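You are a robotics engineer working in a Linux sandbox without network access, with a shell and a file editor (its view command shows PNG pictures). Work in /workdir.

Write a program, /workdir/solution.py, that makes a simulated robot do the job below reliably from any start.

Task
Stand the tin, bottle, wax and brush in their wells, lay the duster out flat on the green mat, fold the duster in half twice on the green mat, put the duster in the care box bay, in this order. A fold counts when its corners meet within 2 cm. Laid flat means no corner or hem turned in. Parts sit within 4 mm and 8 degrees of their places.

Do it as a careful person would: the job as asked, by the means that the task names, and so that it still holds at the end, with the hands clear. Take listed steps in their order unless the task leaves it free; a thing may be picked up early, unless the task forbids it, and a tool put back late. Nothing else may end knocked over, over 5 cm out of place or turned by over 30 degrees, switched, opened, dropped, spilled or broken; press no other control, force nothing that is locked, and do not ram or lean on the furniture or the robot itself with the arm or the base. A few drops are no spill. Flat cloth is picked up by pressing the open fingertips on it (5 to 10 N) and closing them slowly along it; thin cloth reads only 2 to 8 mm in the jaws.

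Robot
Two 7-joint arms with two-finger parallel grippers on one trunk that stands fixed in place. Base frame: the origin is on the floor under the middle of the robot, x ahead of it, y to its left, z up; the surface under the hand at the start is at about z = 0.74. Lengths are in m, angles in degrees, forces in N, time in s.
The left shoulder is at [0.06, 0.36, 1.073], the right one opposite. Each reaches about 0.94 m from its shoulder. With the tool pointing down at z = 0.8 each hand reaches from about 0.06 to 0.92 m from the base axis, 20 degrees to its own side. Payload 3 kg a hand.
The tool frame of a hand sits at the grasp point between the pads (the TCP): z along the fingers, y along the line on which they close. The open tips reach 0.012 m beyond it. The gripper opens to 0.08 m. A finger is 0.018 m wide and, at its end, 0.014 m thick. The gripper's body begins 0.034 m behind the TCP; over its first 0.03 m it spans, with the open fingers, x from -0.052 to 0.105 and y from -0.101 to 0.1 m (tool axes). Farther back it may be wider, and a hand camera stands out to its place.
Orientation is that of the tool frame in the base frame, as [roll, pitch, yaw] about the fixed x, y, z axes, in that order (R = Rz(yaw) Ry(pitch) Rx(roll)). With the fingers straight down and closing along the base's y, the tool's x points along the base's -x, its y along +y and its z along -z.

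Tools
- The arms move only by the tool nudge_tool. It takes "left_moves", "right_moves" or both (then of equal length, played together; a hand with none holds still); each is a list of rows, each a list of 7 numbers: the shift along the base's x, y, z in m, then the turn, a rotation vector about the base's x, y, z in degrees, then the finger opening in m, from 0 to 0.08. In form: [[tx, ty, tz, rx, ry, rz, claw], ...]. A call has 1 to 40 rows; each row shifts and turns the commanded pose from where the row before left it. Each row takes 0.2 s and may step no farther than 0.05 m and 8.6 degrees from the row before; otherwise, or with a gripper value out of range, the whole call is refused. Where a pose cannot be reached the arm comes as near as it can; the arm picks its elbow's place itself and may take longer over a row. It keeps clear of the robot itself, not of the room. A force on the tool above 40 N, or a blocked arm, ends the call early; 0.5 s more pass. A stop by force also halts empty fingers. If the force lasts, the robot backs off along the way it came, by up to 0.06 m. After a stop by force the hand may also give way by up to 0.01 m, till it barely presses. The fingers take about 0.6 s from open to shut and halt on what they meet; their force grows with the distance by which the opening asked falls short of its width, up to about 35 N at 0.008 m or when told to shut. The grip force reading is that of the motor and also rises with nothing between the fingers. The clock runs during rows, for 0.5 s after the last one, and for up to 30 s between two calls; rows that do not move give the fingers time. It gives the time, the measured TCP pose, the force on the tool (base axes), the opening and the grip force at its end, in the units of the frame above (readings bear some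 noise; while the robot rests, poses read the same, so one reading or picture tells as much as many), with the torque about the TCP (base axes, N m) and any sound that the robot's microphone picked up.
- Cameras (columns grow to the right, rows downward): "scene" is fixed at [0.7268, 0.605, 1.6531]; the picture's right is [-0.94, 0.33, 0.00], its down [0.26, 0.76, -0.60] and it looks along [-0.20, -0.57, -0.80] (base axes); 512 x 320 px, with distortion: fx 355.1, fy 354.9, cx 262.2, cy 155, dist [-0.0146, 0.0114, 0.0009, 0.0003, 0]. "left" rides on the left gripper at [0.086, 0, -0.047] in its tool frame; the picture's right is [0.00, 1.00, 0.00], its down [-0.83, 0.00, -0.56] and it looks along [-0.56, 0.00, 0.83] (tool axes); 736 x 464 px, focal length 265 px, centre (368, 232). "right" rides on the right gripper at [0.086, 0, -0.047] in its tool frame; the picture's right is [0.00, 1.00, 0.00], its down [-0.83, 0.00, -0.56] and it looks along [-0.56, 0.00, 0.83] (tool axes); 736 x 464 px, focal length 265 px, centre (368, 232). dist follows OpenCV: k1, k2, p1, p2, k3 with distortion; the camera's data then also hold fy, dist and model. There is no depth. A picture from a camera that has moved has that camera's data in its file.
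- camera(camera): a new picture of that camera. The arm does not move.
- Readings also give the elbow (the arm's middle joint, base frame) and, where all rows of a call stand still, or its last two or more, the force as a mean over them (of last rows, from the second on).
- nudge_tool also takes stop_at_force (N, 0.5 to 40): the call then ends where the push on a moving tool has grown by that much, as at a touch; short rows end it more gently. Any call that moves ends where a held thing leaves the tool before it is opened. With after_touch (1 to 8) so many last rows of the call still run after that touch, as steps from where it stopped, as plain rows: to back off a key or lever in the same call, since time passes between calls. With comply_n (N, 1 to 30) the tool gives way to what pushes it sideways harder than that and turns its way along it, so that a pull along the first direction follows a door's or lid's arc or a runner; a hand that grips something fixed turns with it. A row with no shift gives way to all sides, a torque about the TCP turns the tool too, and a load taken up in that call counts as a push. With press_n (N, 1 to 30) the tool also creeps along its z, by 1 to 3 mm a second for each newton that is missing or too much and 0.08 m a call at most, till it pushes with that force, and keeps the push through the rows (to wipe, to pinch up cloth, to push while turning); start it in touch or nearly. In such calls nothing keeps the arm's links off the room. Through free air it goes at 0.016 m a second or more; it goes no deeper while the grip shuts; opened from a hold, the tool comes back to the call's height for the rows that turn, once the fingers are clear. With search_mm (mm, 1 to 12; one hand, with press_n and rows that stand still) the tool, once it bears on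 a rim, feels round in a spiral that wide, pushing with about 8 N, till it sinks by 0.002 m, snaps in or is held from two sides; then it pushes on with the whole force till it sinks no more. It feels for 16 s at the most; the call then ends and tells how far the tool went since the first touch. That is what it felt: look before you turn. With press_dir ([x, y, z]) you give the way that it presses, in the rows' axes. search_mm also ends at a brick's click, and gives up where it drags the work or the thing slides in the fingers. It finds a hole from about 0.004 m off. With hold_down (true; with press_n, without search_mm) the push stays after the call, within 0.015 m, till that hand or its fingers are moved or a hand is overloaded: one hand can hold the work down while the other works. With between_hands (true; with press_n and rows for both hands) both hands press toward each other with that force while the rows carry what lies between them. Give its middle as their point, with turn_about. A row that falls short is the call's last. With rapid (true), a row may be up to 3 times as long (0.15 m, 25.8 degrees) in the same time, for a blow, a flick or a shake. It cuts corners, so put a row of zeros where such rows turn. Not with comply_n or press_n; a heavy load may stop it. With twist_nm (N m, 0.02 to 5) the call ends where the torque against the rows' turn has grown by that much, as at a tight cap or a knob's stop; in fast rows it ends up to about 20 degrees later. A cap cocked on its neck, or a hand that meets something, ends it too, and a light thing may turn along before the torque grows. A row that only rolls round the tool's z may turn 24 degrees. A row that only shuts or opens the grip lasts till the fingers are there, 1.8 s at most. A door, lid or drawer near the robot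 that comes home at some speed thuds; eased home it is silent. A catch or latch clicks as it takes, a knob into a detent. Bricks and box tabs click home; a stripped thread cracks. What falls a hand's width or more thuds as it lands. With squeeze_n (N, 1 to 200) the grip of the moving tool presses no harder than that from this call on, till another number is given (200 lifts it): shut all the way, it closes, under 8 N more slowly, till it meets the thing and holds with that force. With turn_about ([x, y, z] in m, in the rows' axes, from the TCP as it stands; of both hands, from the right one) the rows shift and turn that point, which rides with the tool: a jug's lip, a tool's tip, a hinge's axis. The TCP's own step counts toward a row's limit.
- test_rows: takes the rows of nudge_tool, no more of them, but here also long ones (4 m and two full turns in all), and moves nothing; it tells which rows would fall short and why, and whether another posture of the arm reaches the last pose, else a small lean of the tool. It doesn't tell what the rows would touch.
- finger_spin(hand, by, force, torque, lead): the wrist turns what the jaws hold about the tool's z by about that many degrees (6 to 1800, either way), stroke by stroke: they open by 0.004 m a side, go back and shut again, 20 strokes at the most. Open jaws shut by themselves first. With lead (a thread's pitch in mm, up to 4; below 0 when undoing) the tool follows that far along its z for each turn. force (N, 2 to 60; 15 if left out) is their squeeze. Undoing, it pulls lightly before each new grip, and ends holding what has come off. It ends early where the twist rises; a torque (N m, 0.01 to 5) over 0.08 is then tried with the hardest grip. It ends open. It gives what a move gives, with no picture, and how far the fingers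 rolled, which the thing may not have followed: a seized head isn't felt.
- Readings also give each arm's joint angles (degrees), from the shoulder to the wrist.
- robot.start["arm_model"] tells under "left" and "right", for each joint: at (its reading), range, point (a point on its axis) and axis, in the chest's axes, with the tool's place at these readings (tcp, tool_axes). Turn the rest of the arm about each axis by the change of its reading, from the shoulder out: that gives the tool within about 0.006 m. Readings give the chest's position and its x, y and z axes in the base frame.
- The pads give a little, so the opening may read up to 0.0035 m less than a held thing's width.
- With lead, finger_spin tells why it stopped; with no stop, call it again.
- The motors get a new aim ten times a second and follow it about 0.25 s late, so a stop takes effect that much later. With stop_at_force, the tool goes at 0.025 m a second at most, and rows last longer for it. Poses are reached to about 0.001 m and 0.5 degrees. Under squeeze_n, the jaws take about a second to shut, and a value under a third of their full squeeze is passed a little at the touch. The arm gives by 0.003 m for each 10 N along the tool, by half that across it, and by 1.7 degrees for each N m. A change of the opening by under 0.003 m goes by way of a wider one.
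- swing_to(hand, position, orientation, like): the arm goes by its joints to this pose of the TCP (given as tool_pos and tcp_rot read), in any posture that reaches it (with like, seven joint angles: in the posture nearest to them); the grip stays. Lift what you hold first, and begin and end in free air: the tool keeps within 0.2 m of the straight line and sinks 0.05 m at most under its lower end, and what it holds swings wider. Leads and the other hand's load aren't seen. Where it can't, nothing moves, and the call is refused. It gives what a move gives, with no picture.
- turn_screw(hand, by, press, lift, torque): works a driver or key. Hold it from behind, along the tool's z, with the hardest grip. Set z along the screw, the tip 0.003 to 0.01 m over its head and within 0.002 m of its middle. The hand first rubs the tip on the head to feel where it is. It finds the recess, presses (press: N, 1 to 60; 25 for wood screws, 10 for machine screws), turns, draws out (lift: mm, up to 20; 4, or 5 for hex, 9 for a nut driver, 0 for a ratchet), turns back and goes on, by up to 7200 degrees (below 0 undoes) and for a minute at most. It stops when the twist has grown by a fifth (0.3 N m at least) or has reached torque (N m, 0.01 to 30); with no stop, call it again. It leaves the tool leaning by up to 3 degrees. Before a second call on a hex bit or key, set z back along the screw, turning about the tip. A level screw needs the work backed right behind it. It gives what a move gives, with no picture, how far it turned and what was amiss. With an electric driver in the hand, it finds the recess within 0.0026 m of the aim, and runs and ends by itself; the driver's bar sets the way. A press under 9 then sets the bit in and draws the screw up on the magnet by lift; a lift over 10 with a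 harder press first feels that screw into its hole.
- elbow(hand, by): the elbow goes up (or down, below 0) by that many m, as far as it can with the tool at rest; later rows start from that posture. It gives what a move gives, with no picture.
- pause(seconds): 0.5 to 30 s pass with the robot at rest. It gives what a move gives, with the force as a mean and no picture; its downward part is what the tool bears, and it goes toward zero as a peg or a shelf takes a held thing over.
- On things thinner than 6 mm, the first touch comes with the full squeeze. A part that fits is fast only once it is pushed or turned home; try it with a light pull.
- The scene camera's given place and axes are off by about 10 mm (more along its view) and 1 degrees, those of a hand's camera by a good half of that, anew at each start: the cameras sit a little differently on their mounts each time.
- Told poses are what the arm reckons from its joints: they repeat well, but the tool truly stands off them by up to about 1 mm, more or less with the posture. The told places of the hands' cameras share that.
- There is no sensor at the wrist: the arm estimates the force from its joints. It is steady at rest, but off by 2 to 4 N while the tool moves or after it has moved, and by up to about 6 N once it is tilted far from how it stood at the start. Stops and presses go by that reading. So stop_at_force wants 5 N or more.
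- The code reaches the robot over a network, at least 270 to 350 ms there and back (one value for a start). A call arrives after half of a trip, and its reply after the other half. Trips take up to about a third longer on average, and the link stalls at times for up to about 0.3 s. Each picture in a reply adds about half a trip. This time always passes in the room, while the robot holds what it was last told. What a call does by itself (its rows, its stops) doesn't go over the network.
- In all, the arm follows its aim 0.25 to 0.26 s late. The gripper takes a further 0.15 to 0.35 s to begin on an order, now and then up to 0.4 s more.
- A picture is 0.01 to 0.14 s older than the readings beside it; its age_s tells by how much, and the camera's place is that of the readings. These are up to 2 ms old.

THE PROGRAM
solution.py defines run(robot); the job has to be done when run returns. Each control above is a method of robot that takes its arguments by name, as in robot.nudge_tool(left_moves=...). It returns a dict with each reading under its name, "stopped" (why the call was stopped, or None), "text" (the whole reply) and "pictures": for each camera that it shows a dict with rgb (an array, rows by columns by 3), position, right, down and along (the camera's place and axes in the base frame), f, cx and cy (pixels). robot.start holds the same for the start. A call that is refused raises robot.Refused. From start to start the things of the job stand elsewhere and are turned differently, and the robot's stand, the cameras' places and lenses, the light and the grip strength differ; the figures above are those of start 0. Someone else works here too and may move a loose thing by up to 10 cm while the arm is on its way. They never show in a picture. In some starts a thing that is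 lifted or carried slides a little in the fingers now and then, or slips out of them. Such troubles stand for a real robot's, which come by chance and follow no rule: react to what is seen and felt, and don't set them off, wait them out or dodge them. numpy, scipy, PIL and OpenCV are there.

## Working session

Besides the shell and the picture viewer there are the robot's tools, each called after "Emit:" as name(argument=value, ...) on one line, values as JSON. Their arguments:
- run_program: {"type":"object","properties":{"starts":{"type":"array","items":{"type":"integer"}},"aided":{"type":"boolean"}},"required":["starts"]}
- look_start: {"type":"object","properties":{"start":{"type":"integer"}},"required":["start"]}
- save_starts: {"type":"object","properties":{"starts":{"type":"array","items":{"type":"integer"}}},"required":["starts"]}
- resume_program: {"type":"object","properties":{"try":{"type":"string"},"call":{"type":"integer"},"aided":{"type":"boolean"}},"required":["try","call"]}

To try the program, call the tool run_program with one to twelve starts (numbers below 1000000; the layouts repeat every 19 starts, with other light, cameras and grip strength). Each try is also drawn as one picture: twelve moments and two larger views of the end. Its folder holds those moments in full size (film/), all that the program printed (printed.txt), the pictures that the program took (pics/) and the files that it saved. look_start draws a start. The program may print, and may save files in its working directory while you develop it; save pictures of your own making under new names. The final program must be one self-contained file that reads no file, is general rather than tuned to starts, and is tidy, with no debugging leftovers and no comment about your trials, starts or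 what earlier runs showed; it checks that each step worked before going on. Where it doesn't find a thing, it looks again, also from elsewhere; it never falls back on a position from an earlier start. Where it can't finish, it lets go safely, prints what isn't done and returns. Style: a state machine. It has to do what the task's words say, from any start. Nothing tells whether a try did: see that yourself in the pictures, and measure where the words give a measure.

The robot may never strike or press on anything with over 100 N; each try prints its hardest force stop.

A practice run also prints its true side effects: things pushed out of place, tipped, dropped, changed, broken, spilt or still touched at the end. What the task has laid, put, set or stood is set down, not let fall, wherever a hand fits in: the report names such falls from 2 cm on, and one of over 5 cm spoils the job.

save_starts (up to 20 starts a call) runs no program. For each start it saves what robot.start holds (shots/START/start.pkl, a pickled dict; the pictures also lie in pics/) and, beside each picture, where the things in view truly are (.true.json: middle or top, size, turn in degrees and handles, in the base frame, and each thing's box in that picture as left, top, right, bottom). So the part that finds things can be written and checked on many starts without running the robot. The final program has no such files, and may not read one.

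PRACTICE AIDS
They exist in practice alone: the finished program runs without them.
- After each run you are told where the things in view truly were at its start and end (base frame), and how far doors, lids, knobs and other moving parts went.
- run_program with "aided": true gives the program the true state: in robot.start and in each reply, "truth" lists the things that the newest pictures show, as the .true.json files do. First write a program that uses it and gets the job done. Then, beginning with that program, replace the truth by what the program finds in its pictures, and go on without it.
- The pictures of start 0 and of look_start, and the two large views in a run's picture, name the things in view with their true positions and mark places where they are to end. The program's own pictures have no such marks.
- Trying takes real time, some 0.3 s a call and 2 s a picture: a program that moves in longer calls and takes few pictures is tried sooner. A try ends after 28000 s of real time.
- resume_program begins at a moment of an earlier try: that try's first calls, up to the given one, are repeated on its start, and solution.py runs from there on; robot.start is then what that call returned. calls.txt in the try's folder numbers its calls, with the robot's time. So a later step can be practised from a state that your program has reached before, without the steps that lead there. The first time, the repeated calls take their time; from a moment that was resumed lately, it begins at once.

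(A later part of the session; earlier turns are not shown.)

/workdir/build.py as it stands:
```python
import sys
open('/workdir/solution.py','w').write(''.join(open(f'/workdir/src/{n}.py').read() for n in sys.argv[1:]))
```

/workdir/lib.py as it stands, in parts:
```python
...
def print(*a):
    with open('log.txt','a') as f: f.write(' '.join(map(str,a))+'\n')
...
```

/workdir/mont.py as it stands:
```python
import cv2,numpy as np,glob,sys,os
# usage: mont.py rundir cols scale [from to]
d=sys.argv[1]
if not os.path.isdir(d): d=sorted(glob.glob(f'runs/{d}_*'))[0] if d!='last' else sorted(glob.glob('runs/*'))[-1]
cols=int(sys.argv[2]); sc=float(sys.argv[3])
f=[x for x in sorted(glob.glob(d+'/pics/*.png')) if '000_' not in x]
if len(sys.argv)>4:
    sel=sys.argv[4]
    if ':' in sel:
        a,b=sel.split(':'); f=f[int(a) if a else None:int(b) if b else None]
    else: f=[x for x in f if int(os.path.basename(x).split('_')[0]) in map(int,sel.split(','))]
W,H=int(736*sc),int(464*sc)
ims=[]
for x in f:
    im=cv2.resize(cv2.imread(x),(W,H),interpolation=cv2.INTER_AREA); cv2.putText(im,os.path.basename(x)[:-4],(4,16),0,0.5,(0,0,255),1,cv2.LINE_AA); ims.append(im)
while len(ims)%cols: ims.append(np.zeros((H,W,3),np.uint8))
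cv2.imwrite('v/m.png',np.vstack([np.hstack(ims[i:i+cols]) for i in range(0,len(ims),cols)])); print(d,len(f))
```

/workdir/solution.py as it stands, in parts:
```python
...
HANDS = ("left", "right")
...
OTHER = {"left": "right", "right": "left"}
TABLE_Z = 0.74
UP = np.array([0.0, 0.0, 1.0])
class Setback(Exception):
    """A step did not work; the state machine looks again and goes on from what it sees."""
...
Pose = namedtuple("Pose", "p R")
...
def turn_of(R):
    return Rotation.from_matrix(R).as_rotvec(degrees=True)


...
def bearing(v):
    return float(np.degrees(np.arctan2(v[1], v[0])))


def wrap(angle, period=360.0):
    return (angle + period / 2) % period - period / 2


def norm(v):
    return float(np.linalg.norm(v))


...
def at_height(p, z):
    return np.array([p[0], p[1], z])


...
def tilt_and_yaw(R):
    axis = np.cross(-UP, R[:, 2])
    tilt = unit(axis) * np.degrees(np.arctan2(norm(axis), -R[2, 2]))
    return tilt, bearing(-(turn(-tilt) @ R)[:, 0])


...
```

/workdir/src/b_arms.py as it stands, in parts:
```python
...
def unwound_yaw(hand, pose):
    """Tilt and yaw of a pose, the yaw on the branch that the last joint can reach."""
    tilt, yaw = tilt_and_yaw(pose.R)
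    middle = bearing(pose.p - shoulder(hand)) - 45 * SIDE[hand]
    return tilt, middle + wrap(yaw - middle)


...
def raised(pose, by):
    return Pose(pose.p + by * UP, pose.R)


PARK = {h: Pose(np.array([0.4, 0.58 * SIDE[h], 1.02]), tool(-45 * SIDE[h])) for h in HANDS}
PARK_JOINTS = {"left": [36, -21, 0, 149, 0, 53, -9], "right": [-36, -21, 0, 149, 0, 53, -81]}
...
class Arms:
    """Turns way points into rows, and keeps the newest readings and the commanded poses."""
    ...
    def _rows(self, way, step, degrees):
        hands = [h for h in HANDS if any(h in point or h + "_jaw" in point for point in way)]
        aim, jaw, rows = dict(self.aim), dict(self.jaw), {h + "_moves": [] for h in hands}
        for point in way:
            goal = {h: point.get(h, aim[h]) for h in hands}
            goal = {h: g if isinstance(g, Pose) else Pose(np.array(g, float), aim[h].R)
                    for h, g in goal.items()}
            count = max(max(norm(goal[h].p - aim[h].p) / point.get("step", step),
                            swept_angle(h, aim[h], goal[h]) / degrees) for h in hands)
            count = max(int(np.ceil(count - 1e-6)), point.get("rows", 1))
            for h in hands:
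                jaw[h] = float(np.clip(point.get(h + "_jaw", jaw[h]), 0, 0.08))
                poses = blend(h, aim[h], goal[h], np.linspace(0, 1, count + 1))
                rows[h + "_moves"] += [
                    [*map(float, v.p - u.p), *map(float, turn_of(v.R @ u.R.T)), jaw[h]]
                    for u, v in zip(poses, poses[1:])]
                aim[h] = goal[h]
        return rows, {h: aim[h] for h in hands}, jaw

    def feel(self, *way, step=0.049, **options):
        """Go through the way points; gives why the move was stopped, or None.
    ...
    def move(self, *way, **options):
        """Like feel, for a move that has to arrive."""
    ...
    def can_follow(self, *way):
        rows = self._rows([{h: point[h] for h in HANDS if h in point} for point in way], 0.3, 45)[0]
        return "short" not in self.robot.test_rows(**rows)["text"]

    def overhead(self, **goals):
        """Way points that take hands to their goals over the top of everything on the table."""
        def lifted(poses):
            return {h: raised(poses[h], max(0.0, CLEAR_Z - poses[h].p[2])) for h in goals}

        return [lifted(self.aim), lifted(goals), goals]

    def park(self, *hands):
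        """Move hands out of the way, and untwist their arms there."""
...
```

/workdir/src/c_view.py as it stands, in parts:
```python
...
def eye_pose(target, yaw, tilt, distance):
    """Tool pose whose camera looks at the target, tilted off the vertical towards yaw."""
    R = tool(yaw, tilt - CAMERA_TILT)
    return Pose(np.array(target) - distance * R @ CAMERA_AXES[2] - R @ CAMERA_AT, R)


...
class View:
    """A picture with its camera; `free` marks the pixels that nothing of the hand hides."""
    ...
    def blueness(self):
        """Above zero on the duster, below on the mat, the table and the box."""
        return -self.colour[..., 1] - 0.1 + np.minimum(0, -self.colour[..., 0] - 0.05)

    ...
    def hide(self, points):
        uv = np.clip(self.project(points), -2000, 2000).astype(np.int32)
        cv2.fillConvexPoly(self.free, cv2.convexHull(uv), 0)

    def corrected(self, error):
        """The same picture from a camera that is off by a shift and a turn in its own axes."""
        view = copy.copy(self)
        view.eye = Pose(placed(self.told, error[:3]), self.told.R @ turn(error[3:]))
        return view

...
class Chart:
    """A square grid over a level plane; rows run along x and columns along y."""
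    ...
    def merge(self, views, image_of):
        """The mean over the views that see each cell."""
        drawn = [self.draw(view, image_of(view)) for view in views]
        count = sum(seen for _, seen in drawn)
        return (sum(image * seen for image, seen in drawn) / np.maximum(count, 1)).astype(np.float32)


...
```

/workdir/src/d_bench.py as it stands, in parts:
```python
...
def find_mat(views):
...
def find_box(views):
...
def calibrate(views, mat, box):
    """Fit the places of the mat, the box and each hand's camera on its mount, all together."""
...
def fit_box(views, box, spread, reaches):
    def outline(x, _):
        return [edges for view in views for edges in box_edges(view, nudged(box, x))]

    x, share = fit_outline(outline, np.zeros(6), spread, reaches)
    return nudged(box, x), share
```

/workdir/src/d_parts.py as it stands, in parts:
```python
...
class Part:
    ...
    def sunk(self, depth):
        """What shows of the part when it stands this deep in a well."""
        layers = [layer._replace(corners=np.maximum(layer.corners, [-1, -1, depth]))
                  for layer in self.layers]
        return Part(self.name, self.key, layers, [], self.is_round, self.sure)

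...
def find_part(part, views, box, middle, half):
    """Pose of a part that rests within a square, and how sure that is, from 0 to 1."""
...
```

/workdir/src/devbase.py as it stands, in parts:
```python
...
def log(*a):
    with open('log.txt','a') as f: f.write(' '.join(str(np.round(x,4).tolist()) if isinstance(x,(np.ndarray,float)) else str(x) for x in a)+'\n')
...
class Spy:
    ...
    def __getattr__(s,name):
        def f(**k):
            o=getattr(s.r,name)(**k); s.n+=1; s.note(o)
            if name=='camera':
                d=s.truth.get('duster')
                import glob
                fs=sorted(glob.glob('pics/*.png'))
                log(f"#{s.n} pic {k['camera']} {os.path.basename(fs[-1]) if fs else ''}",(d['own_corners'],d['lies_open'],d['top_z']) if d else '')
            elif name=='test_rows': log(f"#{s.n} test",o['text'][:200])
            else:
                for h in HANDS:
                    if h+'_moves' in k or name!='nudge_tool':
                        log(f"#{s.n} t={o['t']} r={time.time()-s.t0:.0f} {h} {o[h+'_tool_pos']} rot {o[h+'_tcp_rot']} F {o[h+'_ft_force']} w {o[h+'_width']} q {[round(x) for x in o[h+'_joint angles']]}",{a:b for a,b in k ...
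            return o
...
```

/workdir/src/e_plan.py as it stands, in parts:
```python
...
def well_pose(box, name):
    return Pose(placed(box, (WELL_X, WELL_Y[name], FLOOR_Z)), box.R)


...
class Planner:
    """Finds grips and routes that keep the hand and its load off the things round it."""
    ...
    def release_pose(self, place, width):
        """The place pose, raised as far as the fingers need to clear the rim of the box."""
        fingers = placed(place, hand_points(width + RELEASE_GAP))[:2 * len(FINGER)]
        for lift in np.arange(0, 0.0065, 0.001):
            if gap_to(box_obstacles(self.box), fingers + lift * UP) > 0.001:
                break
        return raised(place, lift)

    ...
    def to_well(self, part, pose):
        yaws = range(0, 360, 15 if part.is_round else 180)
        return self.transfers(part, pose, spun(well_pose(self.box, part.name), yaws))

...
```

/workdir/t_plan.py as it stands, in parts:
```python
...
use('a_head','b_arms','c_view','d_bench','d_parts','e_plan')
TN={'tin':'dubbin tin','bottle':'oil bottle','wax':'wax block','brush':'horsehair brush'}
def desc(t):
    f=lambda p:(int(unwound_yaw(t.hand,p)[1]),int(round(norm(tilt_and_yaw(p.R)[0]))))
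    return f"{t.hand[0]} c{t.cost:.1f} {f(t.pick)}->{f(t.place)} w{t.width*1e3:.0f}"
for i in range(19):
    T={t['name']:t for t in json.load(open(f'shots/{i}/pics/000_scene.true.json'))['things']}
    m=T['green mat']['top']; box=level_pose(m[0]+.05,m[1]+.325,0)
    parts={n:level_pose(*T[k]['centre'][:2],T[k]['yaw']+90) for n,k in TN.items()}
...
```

View /workdir/start0/pics/000_scene.png

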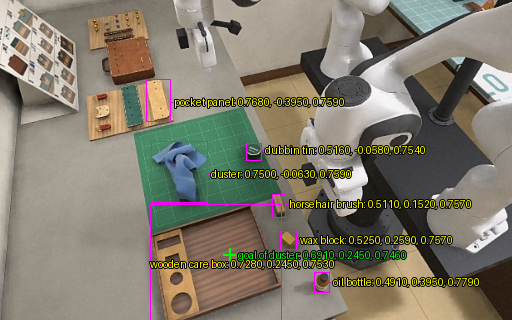

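```bash
cd /workdir && cat > src/g_seat.py <<'EOF'


# ------------------------------------------------------------------ looking round

SEEN = 0.27
WELL_DEPTH = INSERT_Z - FLOOR_Z
SUNK = {name: part.sunk(WELL_DEPTH) for name, part in PARTS.items()}
ASIDE = [(0, 0, 0), (0.06, 0.08, 0), (-0.05, -0.08, 0), (-0.04, 0.1, 0.03), (0.07, -0.07, 0.03)]


class Bench:
    """What the cameras have told of the things on the table."""

    def __init__(self, robot, arms):
        self.robot, self.arms = robot, arms
        self.errors = {h: np.zeros(6) for h in HANDS}
        self.casts = dict.fromkeys(HANDS)
        self.mat = self.box = None
        self.parts, self.seated = {}, set()
        self.duster = cKDTree([(0, 0)])

    def picture(self, hand):
        picture = self.robot.camera(camera=hand)["pictures"][hand]
        return View(picture, self.arms.width(hand), self.errors[hand], self.casts[hand])

    def look(self, hand, pose):
        """A picture from an empty hand at this pose, or as near to it as the arm comes."""
        self.arms.park(OTHER[hand])
        way = self.arms.overhead(**{hand: pose})
        stopped = self.arms.feel(way[0], {**way[1], hand + "_jaw": 0.08}, way[2], still(hand))
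        if stopped:
            raise Setback(stopped)
        return self.picture(hand)

    def survey(self, attempt):
        """Find the mat and the box, and by their lines how the cameras sit on the hands."""
        aside = np.array(ASIDE[attempt % len(ASIDE)])
        if attempt == 0:
            pictures = self.robot.start["pictures"]
        else:
            self.arms.park(*HANDS)
            pictures = {c: self.robot.camera(camera=c)["pictures"][c] for c in (*HANDS, "scene")}
        views = {h: [View(pictures[h], self.arms.width(h))] for h in HANDS}
        score, mat = find_mat([View(pictures["scene"]), *views["left"], *views["right"]])
        spot = aside + (mat.p if score > 0.4 else BENCH_MIDDLE)
        for offset, *angles in (((-0.03, 0.12, 0), 90, 25, 0.36), ((-0.09, 0, 0), 180, 0, 0.4)):
            views["right"].append(self.look("right", eye_pose(spot + offset, *angles)))
        score, box = find_box(views["left"] + views["right"])
        spot = aside + (box.p if score > 0.3 else BENCH_MIDDLE + [0, 0.2, 0])
        for offset, *angles in (((-0.1, -0.08, 0), -90, 25, 0.34), ((-0.2, -0.03, 0), 180, 0, 0.36)):
            views["left"].append(self.look("left", eye_pose(spot + offset, *angles)))
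        both = views["left"] + views["right"]
        (mat_score, mat), (box_score, box) = find_mat(both), find_box(both)
        if mat_score < 0.5 or box_score < 0.3:
            raise Setback("the mat or the box is not in sight")
        mat, box, errors, share = calibrate(views, mat, box)
        log('survey', mat_score, box_score, share, mat.p, box.p, bearing(box.R[:, 0]))  # DEV
        if share < 0.55:
            raise Setback("the outlines of the mat and the box are not clear")
        self.mat, self.box, self.errors = mat, box, errors
        self.casts = {h: views[h][-1].cast for h in HANDS}
        views = {h: [view.corrected(errors[h]) for view in views[h]] for h in HANDS}
        self.note_parts(views["left"][1:] + views["right"][2:])

    def overview(self, attempt):
        """Look over the table from above, and bring the places of the things up to date."""
        spot = self.box.p + [-0.19, -0.06, 0] + ASIDE[attempt % len(ASIDE)]
        view = self.look("left", eye_pose(spot, 180, 0, 0.36))
        if fit_box([view], self.box, STANDING, (4, 2))[1] < 0.4:
            self.survey(attempt + 1)
        else:
            self.note_parts([view])

    def note_parts(self, views):
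        chart = Chart(at_height(self.mat.p, TABLE_Z + 0.015), 0.36, 0.005)
        self.duster = cKDTree(np.vstack([
            chart.points[chart.merge(views, lambda v: v.blueness()) > 0.03][:, :2], (0, 0)]))
        for name, part in PARTS.items():
            if name in self.seated and self.is_seated(name, views):
                continue
            self.seated.discard(name)
            pose, sure = self.parts.pop(name, None), 0
            if pose is not None:
                pose, sure = part.fit(views, pose, SLIDING, (4, 2))
            if sure < part.sure:
                pose, sure = find_part(part, views, self.box, (self.mat.p + self.box.p) / 2, 0.48)
            log('noted', name, sure, off_truth(self.robot, part, pose))  # DEV
            if sure > SEEN:
                self.parts[name] = pose

    def is_seated(self, name, views):
        well = well_pose(self.box, name)
        pose, sure = SUNK[name].fit(views, well, SLIDING / 4, (4, 2))
        log('seated?', name, sure, (pose.p - well.p) * 1000, off_truth(self.robot, PARTS[name], well))  # DEV
        return sure > 0.15 and norm(pose.p - well.p) < 0.004


# ------------------------------------------------------------------ standing a part in its well

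STANDING = [0.002, 0.002, 0.001, 0.2, 0.2, 0.4]


class Seating:
    """Takes one part to its well, or first to the bay where no single grip will do."""

    def __init__(self, bench, part):
        self.bench, self.arms, self.part = bench, bench.arms, part
        self.transfer = self.planner = self.held = None
        self.to_well = True

    def plan(self):
        bench, part, before = self.bench, self.part, self.transfer
        self.planner, pose = Planner(bench.box, bench.parts, bench.duster), bench.parts[part.name]
        for self.to_well in (True, False):
            transfers = (self.planner.to_well if self.to_well else self.planner.to_bay)(part, pose)
            if before:
                transfers.sort(key=lambda t: t.cost + (t.hand != before.hand)
                               + norm(turn_of(t.pick.R @ before.pick.R.T)) / 60)
            for transfer in transfers[:12]:
                route = self.planner.route(part, transfer, transfer.place)
                if route and (self.to_well or self.planner.to_well(part, transfer.goal)):
                    way = [*self.arms.overhead(**{transfer.hand: transfer.pick}),
                           *[{transfer.hand: pose} for pose in route]]
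                    if self.arms.can_follow(*way):
                        self.transfer = transfer
                        log('plan', part.name, self.to_well, transfer.hand, transfer.cost, [(unwound_yaw(transfer.hand, p)[1], norm(tilt_and_yaw(p.R)[0])) for p in (transfer.pick, transfer.place)])  # DEV
                        return
        raise Setback(f"no grip is open on the {part.name}")

    def pick(self):
        """Look at the part from just above until it stays where it is, and grip it."""
        bench, arms, part = self.bench, self.arms, self.part
        self.plan()
        for _ in range(5):
            expected, before = bench.parts[part.name], self.transfer
            view = bench.look(before.hand, raised(before.pick, 0.07))
            pose, sure = find_part(part, [view], bench.box, expected.p, 0.15)
            log('close', part.name, sure, off_truth(bench.robot, part, pose))  # DEV
            if sure < SEEN:
                raise Setback(f"the {part.name} is not where it was")
            bench.parts[part.name] = pose
            self.plan()
            if self.transfer.hand == before.hand and norm(self.transfer.pick.p - before.pick.p) < 0.015:
                break
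        hand, pick, width = self.transfer.hand, self.transfer.pick, self.transfer.width
        arms.move({hand: raised(pick, 0.06), hand + "_jaw": width + 0.014}, still(hand))
        if arms.feel({hand: pick}, step=0.01, stop_at_force=9):
            raise Setback(f"the hand met something over the {part.name}")
        arms.move({hand + "_jaw": 0}, still(hand))
        if not -0.006 < arms.width(hand) - width < 0.004:
            raise Setback(f"the {part.name} is not squarely in the jaws")
        self.held = chain(inverse(self.transfer.place), self.transfer.goal)

    def carry(self):
        hand = self.transfer.hand
        route = self.planner.route(self.part, self.transfer, self.transfer.place)
        self.arms.move(*[{hand: pose} for pose in route[:-1]], still(hand), step=0.03)

    def sight(self):
        """The tool pose that stands the part at its goal, from one picture of the part and the box."""
        bench, part, hand = self.bench, self.part, self.transfer.hand
        view, now = bench.picture(hand), self.arms.pose(hand)
        x, y, z = now.R.T
        slides = np.array([[*0.003 * x, 0, 0, 0], [*0.003 * z, 0, 0, 0], [0, 0, 0, *4 * y],
                           [*0.0007 * y, 0, 0, 0], [0, 0, 0, *0.5 * x], [0, 0, 0, *0.5 * z]])
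        pose, sure = max((part.fit([view], chain(now, self.held), slides, reaches)
                          for reaches in ((5, 3, 2), (16, 10, 5, 3, 2))), key=lambda fit: fit[1])
        for name in (*bench.seated, part.name):
            view.hide(placed(pose if name == part.name else bench.parts[name], PARTS[name].corners))
        box, share = fit_box([view], bench.box, STANDING, (8, 5, 3, 2))
        log('sight', part.name, sure, off_truth(bench.robot, part, pose), 'slid', (pose.p - chain(now, self.held).p) * 1000, turn_of(pose.R @ chain(now, self.held).R.T), 'box', share, (well_pose(box, part.name).p - well_pose(bench.box, part.name).p) * 1000)  # DEV
        if sure > SEEN:
            self.held = chain(inverse(now), pose)
        if share < 0.35:
            raise Setback("the box is not where it was")
        goal = chain(box, chain(inverse(bench.box), self.transfer.goal))
        return chain(Pose(goal.p, self.transfer.goal.R), inverse(self.held))

    def set_down(self):
        arms, hand = self.arms, self.transfer.hand
        arms.move({hand: raised(self.sight(), 0.026)}, {hand: raised(self.transfer.place, 0.019)}, still(hand)) if 0 else None
        place = self.sight()
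        for attempt in range(4):
            arms.move({hand: Pose(at_height(place.p, arms.aim[hand].p[2]), place.R)},
                      {hand: raised(place, WELL_DEPTH + 0.007)}, still(hand), step=0.02)
            place = self.sight()
            lowest = self.planner.release_pose(place, self.transfer.width)
            arms.move({hand: raised(place, WELL_DEPTH + 0.004)}, still(hand))
            arms.feel({hand: lowest}, step=0.003, stop_at_force=7)
            log('inserted', (arms.pose(hand).p - place.p) * 1000, (lowest.p - place.p) * 1000)  # DEV
            if self.to_well and arms.pose(hand).p[2] > place.p[2] + 0.008:
                arms.feel(still(hand), press_n=8, search_mm=5, press_dir=[0, 0, -1])
                log('searched', (arms.pose(hand).p - place.p) * 1000, arms.reading['text'][:300])  # DEV
            if not self.to_well or arms.pose(hand).p[2] < place.p[2] + 0.008:
                break
            arms.move({hand: raised(arms.aim[hand], 0.008)})
        else:
            raise Setback(f"the {self.part.name} does not go into its well")
        arms.move({hand + "_jaw": self.transfer.width + RELEASE_GAP}, still(hand))
        arms.move({hand: raised(arms.aim[hand], 0.03), "step": 0.01},
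                  {hand: raised(arms.aim[hand], 0.07)}, still(hand))
        self.bench.parts[self.part.name] = self.transfer.goal
        if self.to_well:
            if not self.bench.is_seated(self.part.name, [self.bench.picture(hand)]):
                raise Setback(f"the {self.part.name} does not sit in its well")
            self.bench.seated.add(self.part.name)
EOF
sed -i '/if 0 else None/d' src/g_seat.py
python3 - <<'EOF'
import re
p='/workdir/src/b_arms.py'; s=open(p).read()
s=s.replace('''PARK = {h''','''def still(hand, rows=2):
    """A way point that lets the arm settle."""
    return {hand: None, "rows": rows}


PARK = {h''',1)
s=s.replace('''            goal = {h: point.get(h, aim[h]) for h in hands}
''','''            goal = {h: aim[h] if point.get(h) is None else point[h] for h in hands}
''')
open(p,'w').write(s)
p='/workdir/src/devbase.py'; s=open(p).read()
s+='''
TN={'tin':'dubbin tin','bottle':'oil bottle','wax':'wax block','brush':'horsehair brush'}
def off_truth(robot,part,pose):
    t=robot.truth.get(TN[part.name])
    if pose is None or t is None: return None if pose is None else np.round(pose.p,4).tolist()
    c=placed(pose,part.middle); return 'ERR',np.round((c-t['centre'])*1e3,1).tolist()+([] if part.is_round else [round(wrap(bearing(pose.R[:,0])-t['yaw']-90,180),1)])+([] if pose.R[2,2]>0.9 else ['LYING'])
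'''
s=s.replace("""elif name=='test_rows': log(f"#{s.n} test",o['text'][:200])""","""elif name=='test_rows':
                if 'short' in o['text']: log(f"#{s.n} test",o['text'][:200])""")
open(p,'w').write(s)
EOF
cat > src/exp3.py <<'EOF'


def run(robot):
    robot=Spy(robot); A=Arms(robot); B=Bench(robot,A); B.survey(0); fails=0; fresh=True
    while len(B.seated)<4 and fails<4:
        try:
            if not fresh: B.overview(fails)
            fresh=False
            name=next(n for n in PARTS if n not in B.seated)
            if name not in B.parts: raise Setback('not seen '+name)
            S=Seating(B,PARTS[name]); S.pick(); S.carry(); S.set_down()
        except Setback as e:
            fails+=1; log('SETBACK',e); print('SETBACK',e)
            for h in HANDS:
                if A.jaw[h]<0.01:
                    A.feel({h:A.aim[h].p-0.05*UP},stop_at_force=7); A.feel({h+'_jaw':A.width(h)+0.012},still(h))
                A.feel({h:raised(A.aim[h],0.07)})
    B.overview(0)
    A.park(*HANDS)
EOF
python3 build.py a_head b_arms c_view d_bench d_parts e_plan devbase g_seat exp3 && python3 -c "import solution" && grep -rh "test" runs/00[5-7]*/log.txt | head -3
```

```text
(no output)
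```

Emit:
run_program(starts=[0,10], aided=true)

```text
start 0: the program ran to its end; ended at 162 s after 73 calls; force stops 0; side effects: none; picture: runs/009_start0/film.png
truly, at the start (base frame, m): dubbin tin middle [0.516, -0.058, 0.754], turned -47.0 degrees; oil bottle middle [0.491, 0.395, 0.779], turned 116.0 degrees; wax block middle [0.525, 0.259, 0.757], turned 28.0 degrees; horsehair brush middle [0.511, 0.152, 0.757], turned -6.0 degrees; duster middle [0.75, -0.063, 0.759], its own corners [[0.72, 0.035, 0.741], [0.735, -0.064, 0.741], [0.814, -0.114, 0.755], [0.663, -0.088, 0.741]], 23% lying open; green mat top [0.678, -0.08, 0.74], turned -90.0 degrees; care box bay top [0.691, 0.245, 0.746], turned -90.0 degrees; wooden care box middle [0.728, 0.245, 0.753], turned -90.0 degrees; pocket panel middle [0.768, -0.395, 0.759], turned -90.0 degrees
truly, at the end (base frame, m): dubbin tin middle [0.829, 0.324, 0.76], turned -49.0 degrees; oil bottle middle [0.828, 0.261, 0.785], turned 111.0 degrees; wax block middle [0.525, 0.259, 0.757], turned 28.0 degrees; horsehair brush middle [0.511, 0.152, 0.757], turned -6.0 degrees; duster middle [0.75, -0.063, 0.759], its own corners [[0.72, 0.035, 0.741], [0.735, -0.064, 0.741], [0.814, -0.114, 0.755], [0.663, -0.088, 0.741]], 23% lying open; green mat top [0.678, -0.08, 0.74], turned -90.0 degrees; care box bay top [0.691, 0.245, 0.746], turned -90.0 degrees; order box right lid wing middle [0.589, 0.688, 0.741], turned to 0.0 degrees (shut 90.0, open 0.0); order box lid flap middle [0.698, 0.588, 0.741], turned to 0.0 degrees (shut 90.0, open 0.0); order box lid middle [0.698, 0.691, 0.741], turned to 0.0 degrees (shut 90.0, open 0.0)
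truly, parts that move: order box right lid wing turns from 90 (shut) to 0 (open) degrees: 0 at the start, 0 to 0 on the way, 0 at the end; order box lid flap turns from 90 (shut) to 0 (open) degrees: 0 at the start, 0 to 0 on the way, 0 at the end; order box lid turns from 90 (shut) to 0 (open) degrees: 0 at the start, 0 to 0 on the way, 0 at the end; order box left lid wing turns from 90 (shut) to 0 (open) degrees: 0 at the start, 0 to 0 on the way, 0 at the end
SETBACK not seen bottle
SETBACK the bottle is not where it was
SETBACK no grip is open on the tin
SETBACK not seen tin

start 10: the program ran to its end; ended at 127 s after 61 calls; force stops 0; side effects: none; picture: runs/009_start10/film.png
truly, at the start (base frame, m): dubbin tin middle [0.609, 0.21, 0.754], turned 82.0 degrees; oil bottle middle [0.536, 0.047, 0.779], turned -109.0 degrees; wax block middle [0.552, -0.011, 0.757], turned 105.0 degrees; horsehair brush middle [0.666, -0.189, 0.757], turned 180.0 degrees; duster middle [0.721, -0.299, 0.761], its own corners [[0.653, -0.223, 0.744], [0.713, -0.289, 0.741], [0.836, -0.356, 0.746], [0.659, -0.288, 0.741]], 24% lying open; green mat top [0.728, -0.28, 0.74], turned -90.0 degrees; care box bay top [0.741, 0.045, 0.746], turned -90.0 degrees; wooden care box middle [0.778, 0.045, 0.753], turned -90.0 degrees; order box lid flap middle [0.748, 0.387, 0.741], turned to 0.0 degrees (shut 90.0, open 0.0)
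truly, at the end (base frame, m): dubbin tin middle [0.879, 0.126, 0.76], turned 80.0 degrees; oil bottle middle [0.536, 0.047, 0.779], turned -109.0 degrees; wax block middle [0.552, -0.011, 0.757], turned 105.0 degrees; horsehair brush middle [0.666, -0.189, 0.757], turned 180.0 degrees; duster middle [0.721, -0.299, 0.761], its own corners [[0.653, -0.223, 0.744], [0.713, -0.289, 0.741], [0.836, -0.356, 0.746], [0.659, -0.288, 0.741]], 24% lying open; green mat top [0.728, -0.28, 0.74], turned -90.0 degrees; care box bay top [0.741, 0.045, 0.746], turned -90.0 degrees; order box right back ear middle [0.63, 0.6, 0.741], turned to 0.0 degrees (shut 90.0, open 0.0); order box right lid wing middle [0.639, 0.488, 0.741], turned to 0.0 degrees (shut 90.0, open 0.0); order box right side middle [0.63, 0.711, 0.741], turned to 0.0 degrees (shut 90.0, open 0.0); order box right front ear middle [0.63, 0.823, 0.741], turned to -0.0 degrees (shut 90.0, open 0.0); order box back wall middle [0.748, 0.599, 0.741], turned to -0.0 degrees (shut 90.0, open 0.0)
truly, parts that move: order box lid flap turns from 90 (shut) to 0 (open) degrees: 0 at the start, 0 to 0 on the way, 0 at the end; order box right back ear turns from 90 (shut) to 0 (open) degrees: 0 at the start, 0 to 0 on the way, 0 at the end; order box right lid wing turns from 90 (shut) to 0 (open) degrees: 0 at the start, 0 to 0 on the way, 0 at the end; order box right side turns from 90 (shut) to 0 (open) degrees: 0 at the start, 0 to 0 on the way, 0 at the end; order box right front ear turns from 90 (shut) to 0 (open) degrees: -0 at the start, -0 to -0 on the way, -0 at the end; order box back wall turns from 90 (shut) to 0 (open) degrees: -0 at the start, -0 to -0 on the way, -0 at the end; order box lid turns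 from 90 (shut) to 0 (open) degrees: 0 at the start, 0 to 0 on the way, 0 at the end; order box left lid wing turns from 90 (shut) to 0 (open) degrees: 0 at the start, 0 to 0 on the way, 0 at the end
SETBACK not seen tin
SETBACK the tin is not squarely in the jaws
SETBACK no grip is open on the tin
SETBACK not seen tin
```

```bash
cd /workdir && cut -c1-260 runs/009_start0/log.txt | sed 's/ pic \(left\|right\) \([0-9a-z_.]*\).*/ pic \2/' | head -120
```

```text
#1 t=2.6 r=3 left [0.4003, 0.5799, 1.0197] rot [-179.9, -0.2, 134.9] F [0.4, -0.9, 0.3] w 0.0802 q [-4, -24, -29, 149, -14, 54, -67]  
#2 t=4.2 r=5 left [0.3997, 0.5802, 1.0205] rot [179.8, 0.2, 135.0] F [-0.6, 0.3, -0.1] w 0.0802 q [16, -31, -48, 148, -27, 57, -57] {'hand': 'left', 'position': [0.4, 0.58, 1.02], 'orientation': [180.0, 0.0, 135.0], 'like': [36, -21, 0, 149, 0, 53, -9]} 
#2 t=4.2 r=5 right [0.6178, -0.171, 1.0716] rot [-180.0, 0.2, -179.9] F [-0.6, 0.4, -0.8] w 0.0802 q [14, 7, 5, 110, -1, 63, 19] {'hand': 'left', 'position': [0.4, 0.58, 1.02], 'orientation': [180.0, 0.0, 135.0], 'like': [36, -21, 0, 149, 0, 53, -9]} 
#3 t=8.0 r=8 right [0.6564, -0.0268, 1.006] rot [-179.9, -9.2, -90.0] F [-0.2, 0.8, -0.7] w 0.0802 q [18, 31, 16, 85, -17, 71, -51]  
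#4 pic 005_right.png
#5 t=9.7 r=11 left [0.3997, 0.5801, 1.0205] rot [179.8, 0.2, 135.0] F [-0.7, 0.6, -1.3] w 0.0802 q [16, -31, -48, 148, -27, 57, -57] {'hand': 'left', 'position': [0.4, 0.58, 1.02], 'orientation': [180.0, 0.0, 135.0], 'like': [36, -21, 0, 149, 0, 53, -9]} 
#5 t=9.7 r=11 right [0.6564, -0.0268, 1.0061] rot [-179.9, -9.2, -90.0] F [-0.4, 0.6, -1.7] w 0.0802 q [18, 31, 16, 85, -17, 71, -51] {'hand': 'left', 'position': [0.4, 0.58, 1.02], 'orientation': [180.0, 0.0, 135.0], 'like': [36, -21, 0, 149, 0, 53, -9]} 
#6 t=13.7 r=16 right [0.5501, -0.0725, 1.0532] rot [179.9, -34.1, 0.0] F [-0.7, 0.0, -1.3] w 0.0802 q [9, -5, 22, 136, -40, 24, -116]  
#7 pic 009_right.png
#8 t=19.3 r=24 right [0.3984, -0.5813, 1.0212] rot [179.7, 0.0, -134.8] F [-0.7, 1.5, -0.9] w 0.0802 q [-23, -22, -10, 149, -5, 53, -75]  
#9 t=22.9 r=29 left [0.6284, 0.231, 0.987] rot [-179.6, -9.2, 89.9] F [-0.8, 0.1, 0.2] w 0.0802 q [46, 15, -33, 115, -1, 55, -75]  
#10 pic 013_left.png
#11 t=27.5 r=33 left [0.4833, 0.216, 1.0127] rot [-179.8, -34.2, 0.1] F [-0.5, 0.7, -1.5] w 0.0802 q [39, -22, -25, 158, -65, 18, -109]  
#12 pic 016_left.png
survey 0.8828474 0.61771584 0.8415 [0.6784, -0.0806, 0.74] [0.7272, 0.2448, 0.74] 0.375
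noted tin 0.4822 ('ERR', [0.2, -2.4, -0.2])
noted bottle 0.4132 ('ERR', [-2.2, 0.4, -0.0])
noted wax 0.633 ('ERR', [-1.3, 0.4, -0.1, -2.3])
noted brush 0.5799 ('ERR', [-0.5, -3.4, -0.0, 0.2])
plan tin True left 0.6753 [(67.25909708954916, 0.0), (60.37502466144696, 0.006020916111477703)]
#14 t=41.2 r=50 left [0.5178, -0.0592, 0.8399] rot [-179.9, -0.1, -112.8] F [-1.3, -1.0, -0.7] w 0.0802 q [55, 32, -13, 112, 11, 38, 102]  
#15 pic 021_left.png
close tin 0.5076 ('ERR', [-1.3, 0.2, -0.1])
plan tin True left 0.6757 [(62.05081768872881, 0.0), (60.37502539029146, 0.014686536255038175)]
#17 t=45.6 r=58 left [0.5162, -0.0575, 0.8292] rot [-179.8, -0.1, -117.9] F [-1.7, -0.8, 1.6] w 0.0619 q [54, 32, -12, 112, 11, 36, 98]  
#18 t=48.9 r=61 left [0.5159, -0.0571, 0.7699] rot [-179.8, -0.1, -117.9] F [-1.3, -1.3, 0.0] w 0.0619 q [52, 40, -10, 110, 12, 31, 96] {'stop_at_force': 9} 
#19 t=51.2 r=64 left [0.5158, -0.0571, 0.7699] rot [-179.9, -0.1, -117.9] F [-1.0, -1.3, -0.5] w 0.0464 q [53, 40, -10, 110, 12, 31, 96]  
#20 t=56.8 r=73 left [0.8273, 0.3274, 0.8097] rot [-179.5, -0.2, -119.4] F [0.7, -1.1, -0.3] w 0.0464 q [10, 60, -13, 64, 14, 57, 57]  
#21 pic 029_left.png
sight tin 0.3219 ('ERR', [-0.5, 1.6, -1.3]) slid [-0.9324, 0.2948, -2.5106] [-0.0274, 0.0218, -0.0014] box 0.7661 [0.4228, -0.4952, -0.6217]
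#22 t=59.0 r=77 left [0.8284, 0.3262, 0.7965] rot [-179.5, -0.2, -119.4] F [-0.6, -0.9, 1.0] w 0.0464 q [10, 62, -12, 63, 14, 56, 57]  
#23 pic 031_left.png
sight tin 0.4844 ('ERR', [-1.1, 1.2, -1.1]) slid [-0.7084, -0.2406, 0.3805] [-0.1819, 0.0905, -0.0028] box 0.7255 [0.5838, -0.6045, -0.539]
#24 t=61.0 r=81 left [0.8292, 0.3261, 0.7934] rot [-179.5, -0.2, -119.4] F [-1.7, -0.6, 0.3] w 0.0464 q [10, 63, -12, 62, 14, 56, 57]  
#25 t=62.9 r=84 left [0.8296, 0.3259, 0.7804] rot [-179.5, -0.2, -119.4] F [1.0, -0.3, -0.6] w 0.0464 q [10, 64, -12, 61, 14, 55, 57] {'stop_at_force': 7} 
inserted [1.2583, 0.7248, 4.311] [0.0, 0.0, 3.0]
#26 t=64.8 r=87 left [0.8296, 0.3262, 0.7803] rot [-179.6, 0.3, -119.4] F [0.7, -0.6, -1.8] w 0.0543 q [10, 64, -12, 62, 14, 55, 58]  
#27 t=66.8 r=90 left [0.8292, 0.3265, 0.8504] rot [-179.6, 0.3, -119.4] F [-1.9, 0.0, -0.1] w 0.0543 q [11, 57, -13, 64, 13, 60, 58]  
#28 pic 037_left.png
seated? tin 0.2979 [-0.556, -0.1179, -0.0036] ('ERR', [-2.8, 2.0, 0.0])
#29 t=75.2 r=98 left [0.4937, 0.1854, 1.0156] rot [-179.7, -34.2, 0.1] F [1.0, 0.7, -2.3] w 0.0802 q [11, -18, 8, 156, -45, 12, -118]  
#30 pic 040_left.png
seated? tin 0.3529 [-0.0296, -0.2707, -0.0019] ('ERR', [-2.8, 2.0, 0.0])
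noted bottle 0.4349 ('ERR', [-2.1, 0.3, -0.1])
noted wax 0.7663 ('ERR', [-1.1, -0.0, -0.1, -2.8])
noted brush 0.6165 ('ERR', [-1.3, -1.6, -0.0, -2.4])
plan bottle True left 0.0003 [(-108.25371972520006, 0.0), (-104.62496302860646, 0.05496847621618055)]
#32 t=81.1 r=107 left [0.4885, 0.3958, 0.8591] rot [179.9, 0.0, 71.7] F [-1.0, -2.2, 0.0] w 0.0802 q [14, 5, -18, 151, 4, 24, -116]  
#33 pic 044_left.png
close bottle 0.4535 ('ERR', [-1.1, 1.5, -0.1])
plan bottle True left 0.0007 [(-114.19003361878148, 0.0), (-119.62498716659417, 0.06862086473329389)]
#35 t=85.0 r=113 left [0.4889, 0.3963, 0.8496] rot [179.8, 0.0, 65.9] F [-1.0, 0.1, 0.7] w 0.0441 q [13, 7, -17, 151, 5, 23, -123]  
#36 t=88.2 r=117 left [0.4894, 0.3967, 0.7892] rot [179.9, 0.0, 65.9] F [-0.6, -0.8, 1.2] w 0.0441 q [8, 18, -10, 149, 14, 14, -129] {'stop_at_force': 9} 
#37 t=90.5 r=120 left [0.4894, 0.3966, 0.7893] rot [179.9, 0.0, 65.9] F [-0.8, -1.2, 0.1] w 0.0289 q [8, 18, -11, 149, 14, 14, -129]  
#38 t=95.3 r=128 left [0.8261, 0.2623, 0.8289] rot [179.9, -0.1, 60.2] F [-1.4, -0.4, -0.5] w 0.0289 q [12, 59, -8, 62, 8, 59, -116]  
#39 pic 052_left.png
sight bottle 0.305 ('ERR', [-0.5, 0.3, -0.7]) slid [-0.3167, 0.5256, 0.3889] [0.7796, -0.4237, 0.0035] box 0.8533 [1.0616, -0.1573, -0.2192]
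#40 t=97.5 r=133 left [0.8277, 0.2629, 0.8139] rot [179.8, 0.8, 60.2] F [-0.2, -1.4, -1.0] w 0.0289 q [12, 61, -8, 61, 9, 59, -116]  
#41 pic 054_left.png
sight bottle 0.3192 ('ERR', [-1.2, 1.0, -0.6]) slid [-0.3607, -0.0582, 0.1432] [-0.4852, 0.1986, 0.0031] box 0.8378 [0.7396, -0.3115, -0.4857]
#42 t=99.6 r=136 left [0.8277, 0.2619, 0.8107] rot [179.8, 0.3, 60.2] F [-0.2, 0.4, 0.3] w 0.0289 q [12, 62, -8, 61, 9, 58, -116]  
#43 t=101.6 r=139 left [0.8281, 0.2616, 0.7954] rot [179.8, 0.3, 60.2] F [-0.6, -0.5, 2.8] w 0.0289 q [12, 64, -8, 60, 9, 57, -116] {'stop_at_force': 7} 
inserted [-0.0851, -0.8488, 0.4177] [0.0, 0.0, 0.0]
#44 t=103.6 r=141 left [0.8279, 0.2613, 0.7943] rot [179.8, 0.3, 60.2] F [-1.3, -0.9, 1.0] w 0.0357 q [12, 64, -8, 60, 9, 57, -116]  
#45 t=105.8 r=143 left [0.8276, 0.2617, 0.8644] rot [179.8, 0.3, 60.2] F [1.4, -1.1, -1.4] w 0.0357 q [12, 56, -8, 62, 8, 62, -116]  
#46 pic 060_left.png
seated? bottle 0.2528 [0.8758, -0.7636, 0.0017] ('ERR', [-1.4, 2.0, 0.0])
#47 t=109.8 r=149 left [0.4919, 0.1845, 1.0113] rot [-179.9, -34.1, -0.3] F [0.2, -0.6, 0.2] w 0.0802 q [22, -17, -4, 156, -54, 14, -113]  
#48 pic 063_left.png
seated? tin 0.2725 [0.4345, -0.2477, 0.004] ('ERR', [-2.8, 2.0, 0.0])
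seated? bottle 0.0683 [-0.1269, -0.3027, -0.0026] ('ERR', [-1.4, 2.0, 0.0])
noted bottle 0.0787 ('ERR', [-65.3, 84.7, -24.0, 'LYING'])
noted wax 0.7726 ('ERR', [-1.4, 0.2, -0.1, -3.6])
noted brush 0.6248 ('ERR', [-1.9, -1.9, -0.1, -2.5])
SETBACK not seen bottle
#49 t=112.0 r=152 left [0.4915, 0.1845, 1.0818] rot [-179.9, -34.0, -0.2] F [-0.8, -2.2, -2.3] w 0.0802 q [30, -26, -8, 153, -39, 25, -127]  
#50 t=113.3 r=154 right [0.3994, -0.5803, 1.0908] rot [179.9, -0.1, -134.7] F [0.1, -0.8, -2.9] w 0.0802 q [-22, -26, -10, 142, -5, 64, -74]  
#51 t=114.9 r=156 right [0.3995, -0.5807, 1.0212] rot [179.8, -0.1, -134.7] F [-1.8, 0.2, -0.7] w 0.0802 q [-22, -22, -11, 149, -5, 53, -74]  
#52 t=117.2 r=158 left [0.5517, 0.2647, 1.0113] rot [-179.9, -34.1, -0.2] F [-1.9, -1.1, -0.3] w 0.0802 q [21, -11, -16, 151, -48, 7, -129]  
#53 pic 069_left.png
seated? tin 0.4724 [-0.8873, 0.0447, -0.0096] ('ERR', [-2.8, 2.0, 0.0])
noted bottle 0.3688 ('ERR', [-4.2, 0.9, 12.0])
noted wax 0.8003 ('ERR', [-1.0, 0.2, -0.1, -1.9])
noted brush 0.6424 ('ERR', [-0.2, -0.7, 0.0, -0.3])
plan bottle True left 0.0013 [(23.05246065988657, 0.0), (30.37502362722644, 0.01459799061796709)]
#55 t=126.2 r=171 left [0.8243, 0.2623, 0.8774] rot [179.9, -0.1, -157.2] F [-1.2, -1.0, -1.0] w 0.0802 q [24, 58, -27, 62, 25, 65, 20]  
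#56 pic 073_left.png
close bottle 0.2347 ('ERR', [-3.4, 0.7, 12.0])
SETBACK the bottle is not where it was
#57 t=128.3 r=174 left [0.825, 0.2621, 0.9476] rot [179.9, 0.0, -157.2] F [-0.6, 0.3, -1.8] w 0.0802 q [24, 54, -30, 60, 25, 72, 20]  
#58 t=129.5 r=175 right [0.3996, -0.5806, 1.091] rot [179.9, -0.1, -134.7] F [-0.3, -0.3, -1.4] w 0.0802 q [-23, -26, -9, 142, -4, 64, -75]  
#59 t=131.2 r=176 right [0.3995, -0.5807, 1.0211] rot [179.8, -0.1, -134.7] F [0.2, 0.5, -1.9] w 0.0802 q [-23, -21, -10, 149, -5, 53, -75]  
#60 t=137.8 r=181 left [0.4425, 0.1045, 1.0118] rot [180.0, -33.9, -0.2] F [-0.2, 0.8, -1.9] w 0.0802 q [47, -18, -14, 154, -59, 26, -96]  
#61 pic 079_left.png
seated? tin 0.0 [0.0, 0.0, 0.0] ('ERR', [-2.8, 2.0, 0.0])
noted tin 0.2827 ('ERR', [-82.6, -212.9, 4.0, 'LYING'])
noted bottle 0.1288 ('ERR', [-63.9, 93.3, -24.0, 'LYING'])
noted wax 0.7454 ('ERR', [-1.6, 0.3, -0.1, -0.7])
noted brush 0.5598 ('ERR', [-0.8, 0.8, -0.0, -2.7])
SETBACK no grip is open on the tin
#62 t=141.4 r=188 left [0.442, 0.1046, 1.0826] rot [-180.0, -33.8, -0.2] F [0.0, -0.9, -1.4] w 0.0802 q [51, -27, -14, 151, -48, 36, -108]  
#63 t=142.7 r=189 right [0.3996, -0.5809, 1.0912] rot [179.9, -0.1, -134.7] F [0.9, -0.9, -1.6] w 0.0802 q [-23, -26, -9, 142, -5, 64, -74]  
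#64 t=144.3 r=191 right [0.3997, -0.5814, 1.021] rot [179.8, -0.1, -134.7] F [-0.1, 0.3, 0.0] w 0.0802 q [-22, -21, -11, 149, -5, 53, -75]  
#65 t=146.8 r=192 left [0.4517, 0.2846, 1.0424] rot [-180.0, -33.9, -0.2] F [0.9, -1.0, -1.9] w 0.0802 q [37, -40, -32, 166, -61, 26, -125]  
#66 pic 085_left.png
noted tin 0.1335 ('ERR', [-341.1, -499.9, 4.0, 'LYING'])
noted bottle 0.2109 ('ERR', [-589.0, -480.3, -29.8, 'LYING'])
noted wax 0.6451 ('ERR', [0.3, -1.5, -0.0, 1.7])
noted brush 0.5905 ('ERR', [-1.5, -0.3, 0.0, -0.9])
SETBACK not seen tin
#67 t=149.8 r=198 left [0.4523, 0.2844, 1.1129] rot [-180.0, -33.9, -0.2] F [-1.0, 0.5, -0.9] w 0.0802 q [41, -49, -29, 160, -50, 40, -133]  
#68 t=151.1 r=199 right [0.3992, -0.5804, 1.0911] rot [179.9, -0.1, -134.7] F [-1.1, 1.1, 0.3] w 0.0802 q [-24, -26, -8, 142, -4, 64, -75]  
#69 t=152.7 r=201 right [0.3994, -0.5802, 1.0211] rot [179.8, -0.1, -134.7] F [0.0, -0.1, 0.3] w 0.0802 q [-23, -21, -10, 149, -4, 53, -75]  
#70 t=154.9 r=202 left [0.4917, 0.1848, 1.0127] rot [-180.0, -33.9, -0.1] F [-1.0, 0.2, -1.4] w 0.0802 q [41, -18, -23, 154, -62, 19, -107]  
#71 pic 091_left.png
noted tin 0.2498 ('ERR', [-5.0, 0.5, 12.1])
noted bottle 0.1012 ('ERR', [-416.1, -524.9, -30.0, 'LYING'])
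noted wax 0.8078 ('ERR', [-1.1, 0.0, -0.0, -1.8])
noted brush 0.5767 ('ERR', [-1.6, -2.1, -0.0, -2.9])
#72 t=161.1 r=211 left [0.4004, 0.579, 1.0191] rot [-179.8, 0.1, 135.0] F [-0.3, -1.4, 0.6] w 0.0802 q [11, -28, -43, 148, -23, 56, -60]  
```

```bash
cd /workdir && python3 mont.py runs/009_start0 4 0.62
```

```text
runs/009_start0 19
```

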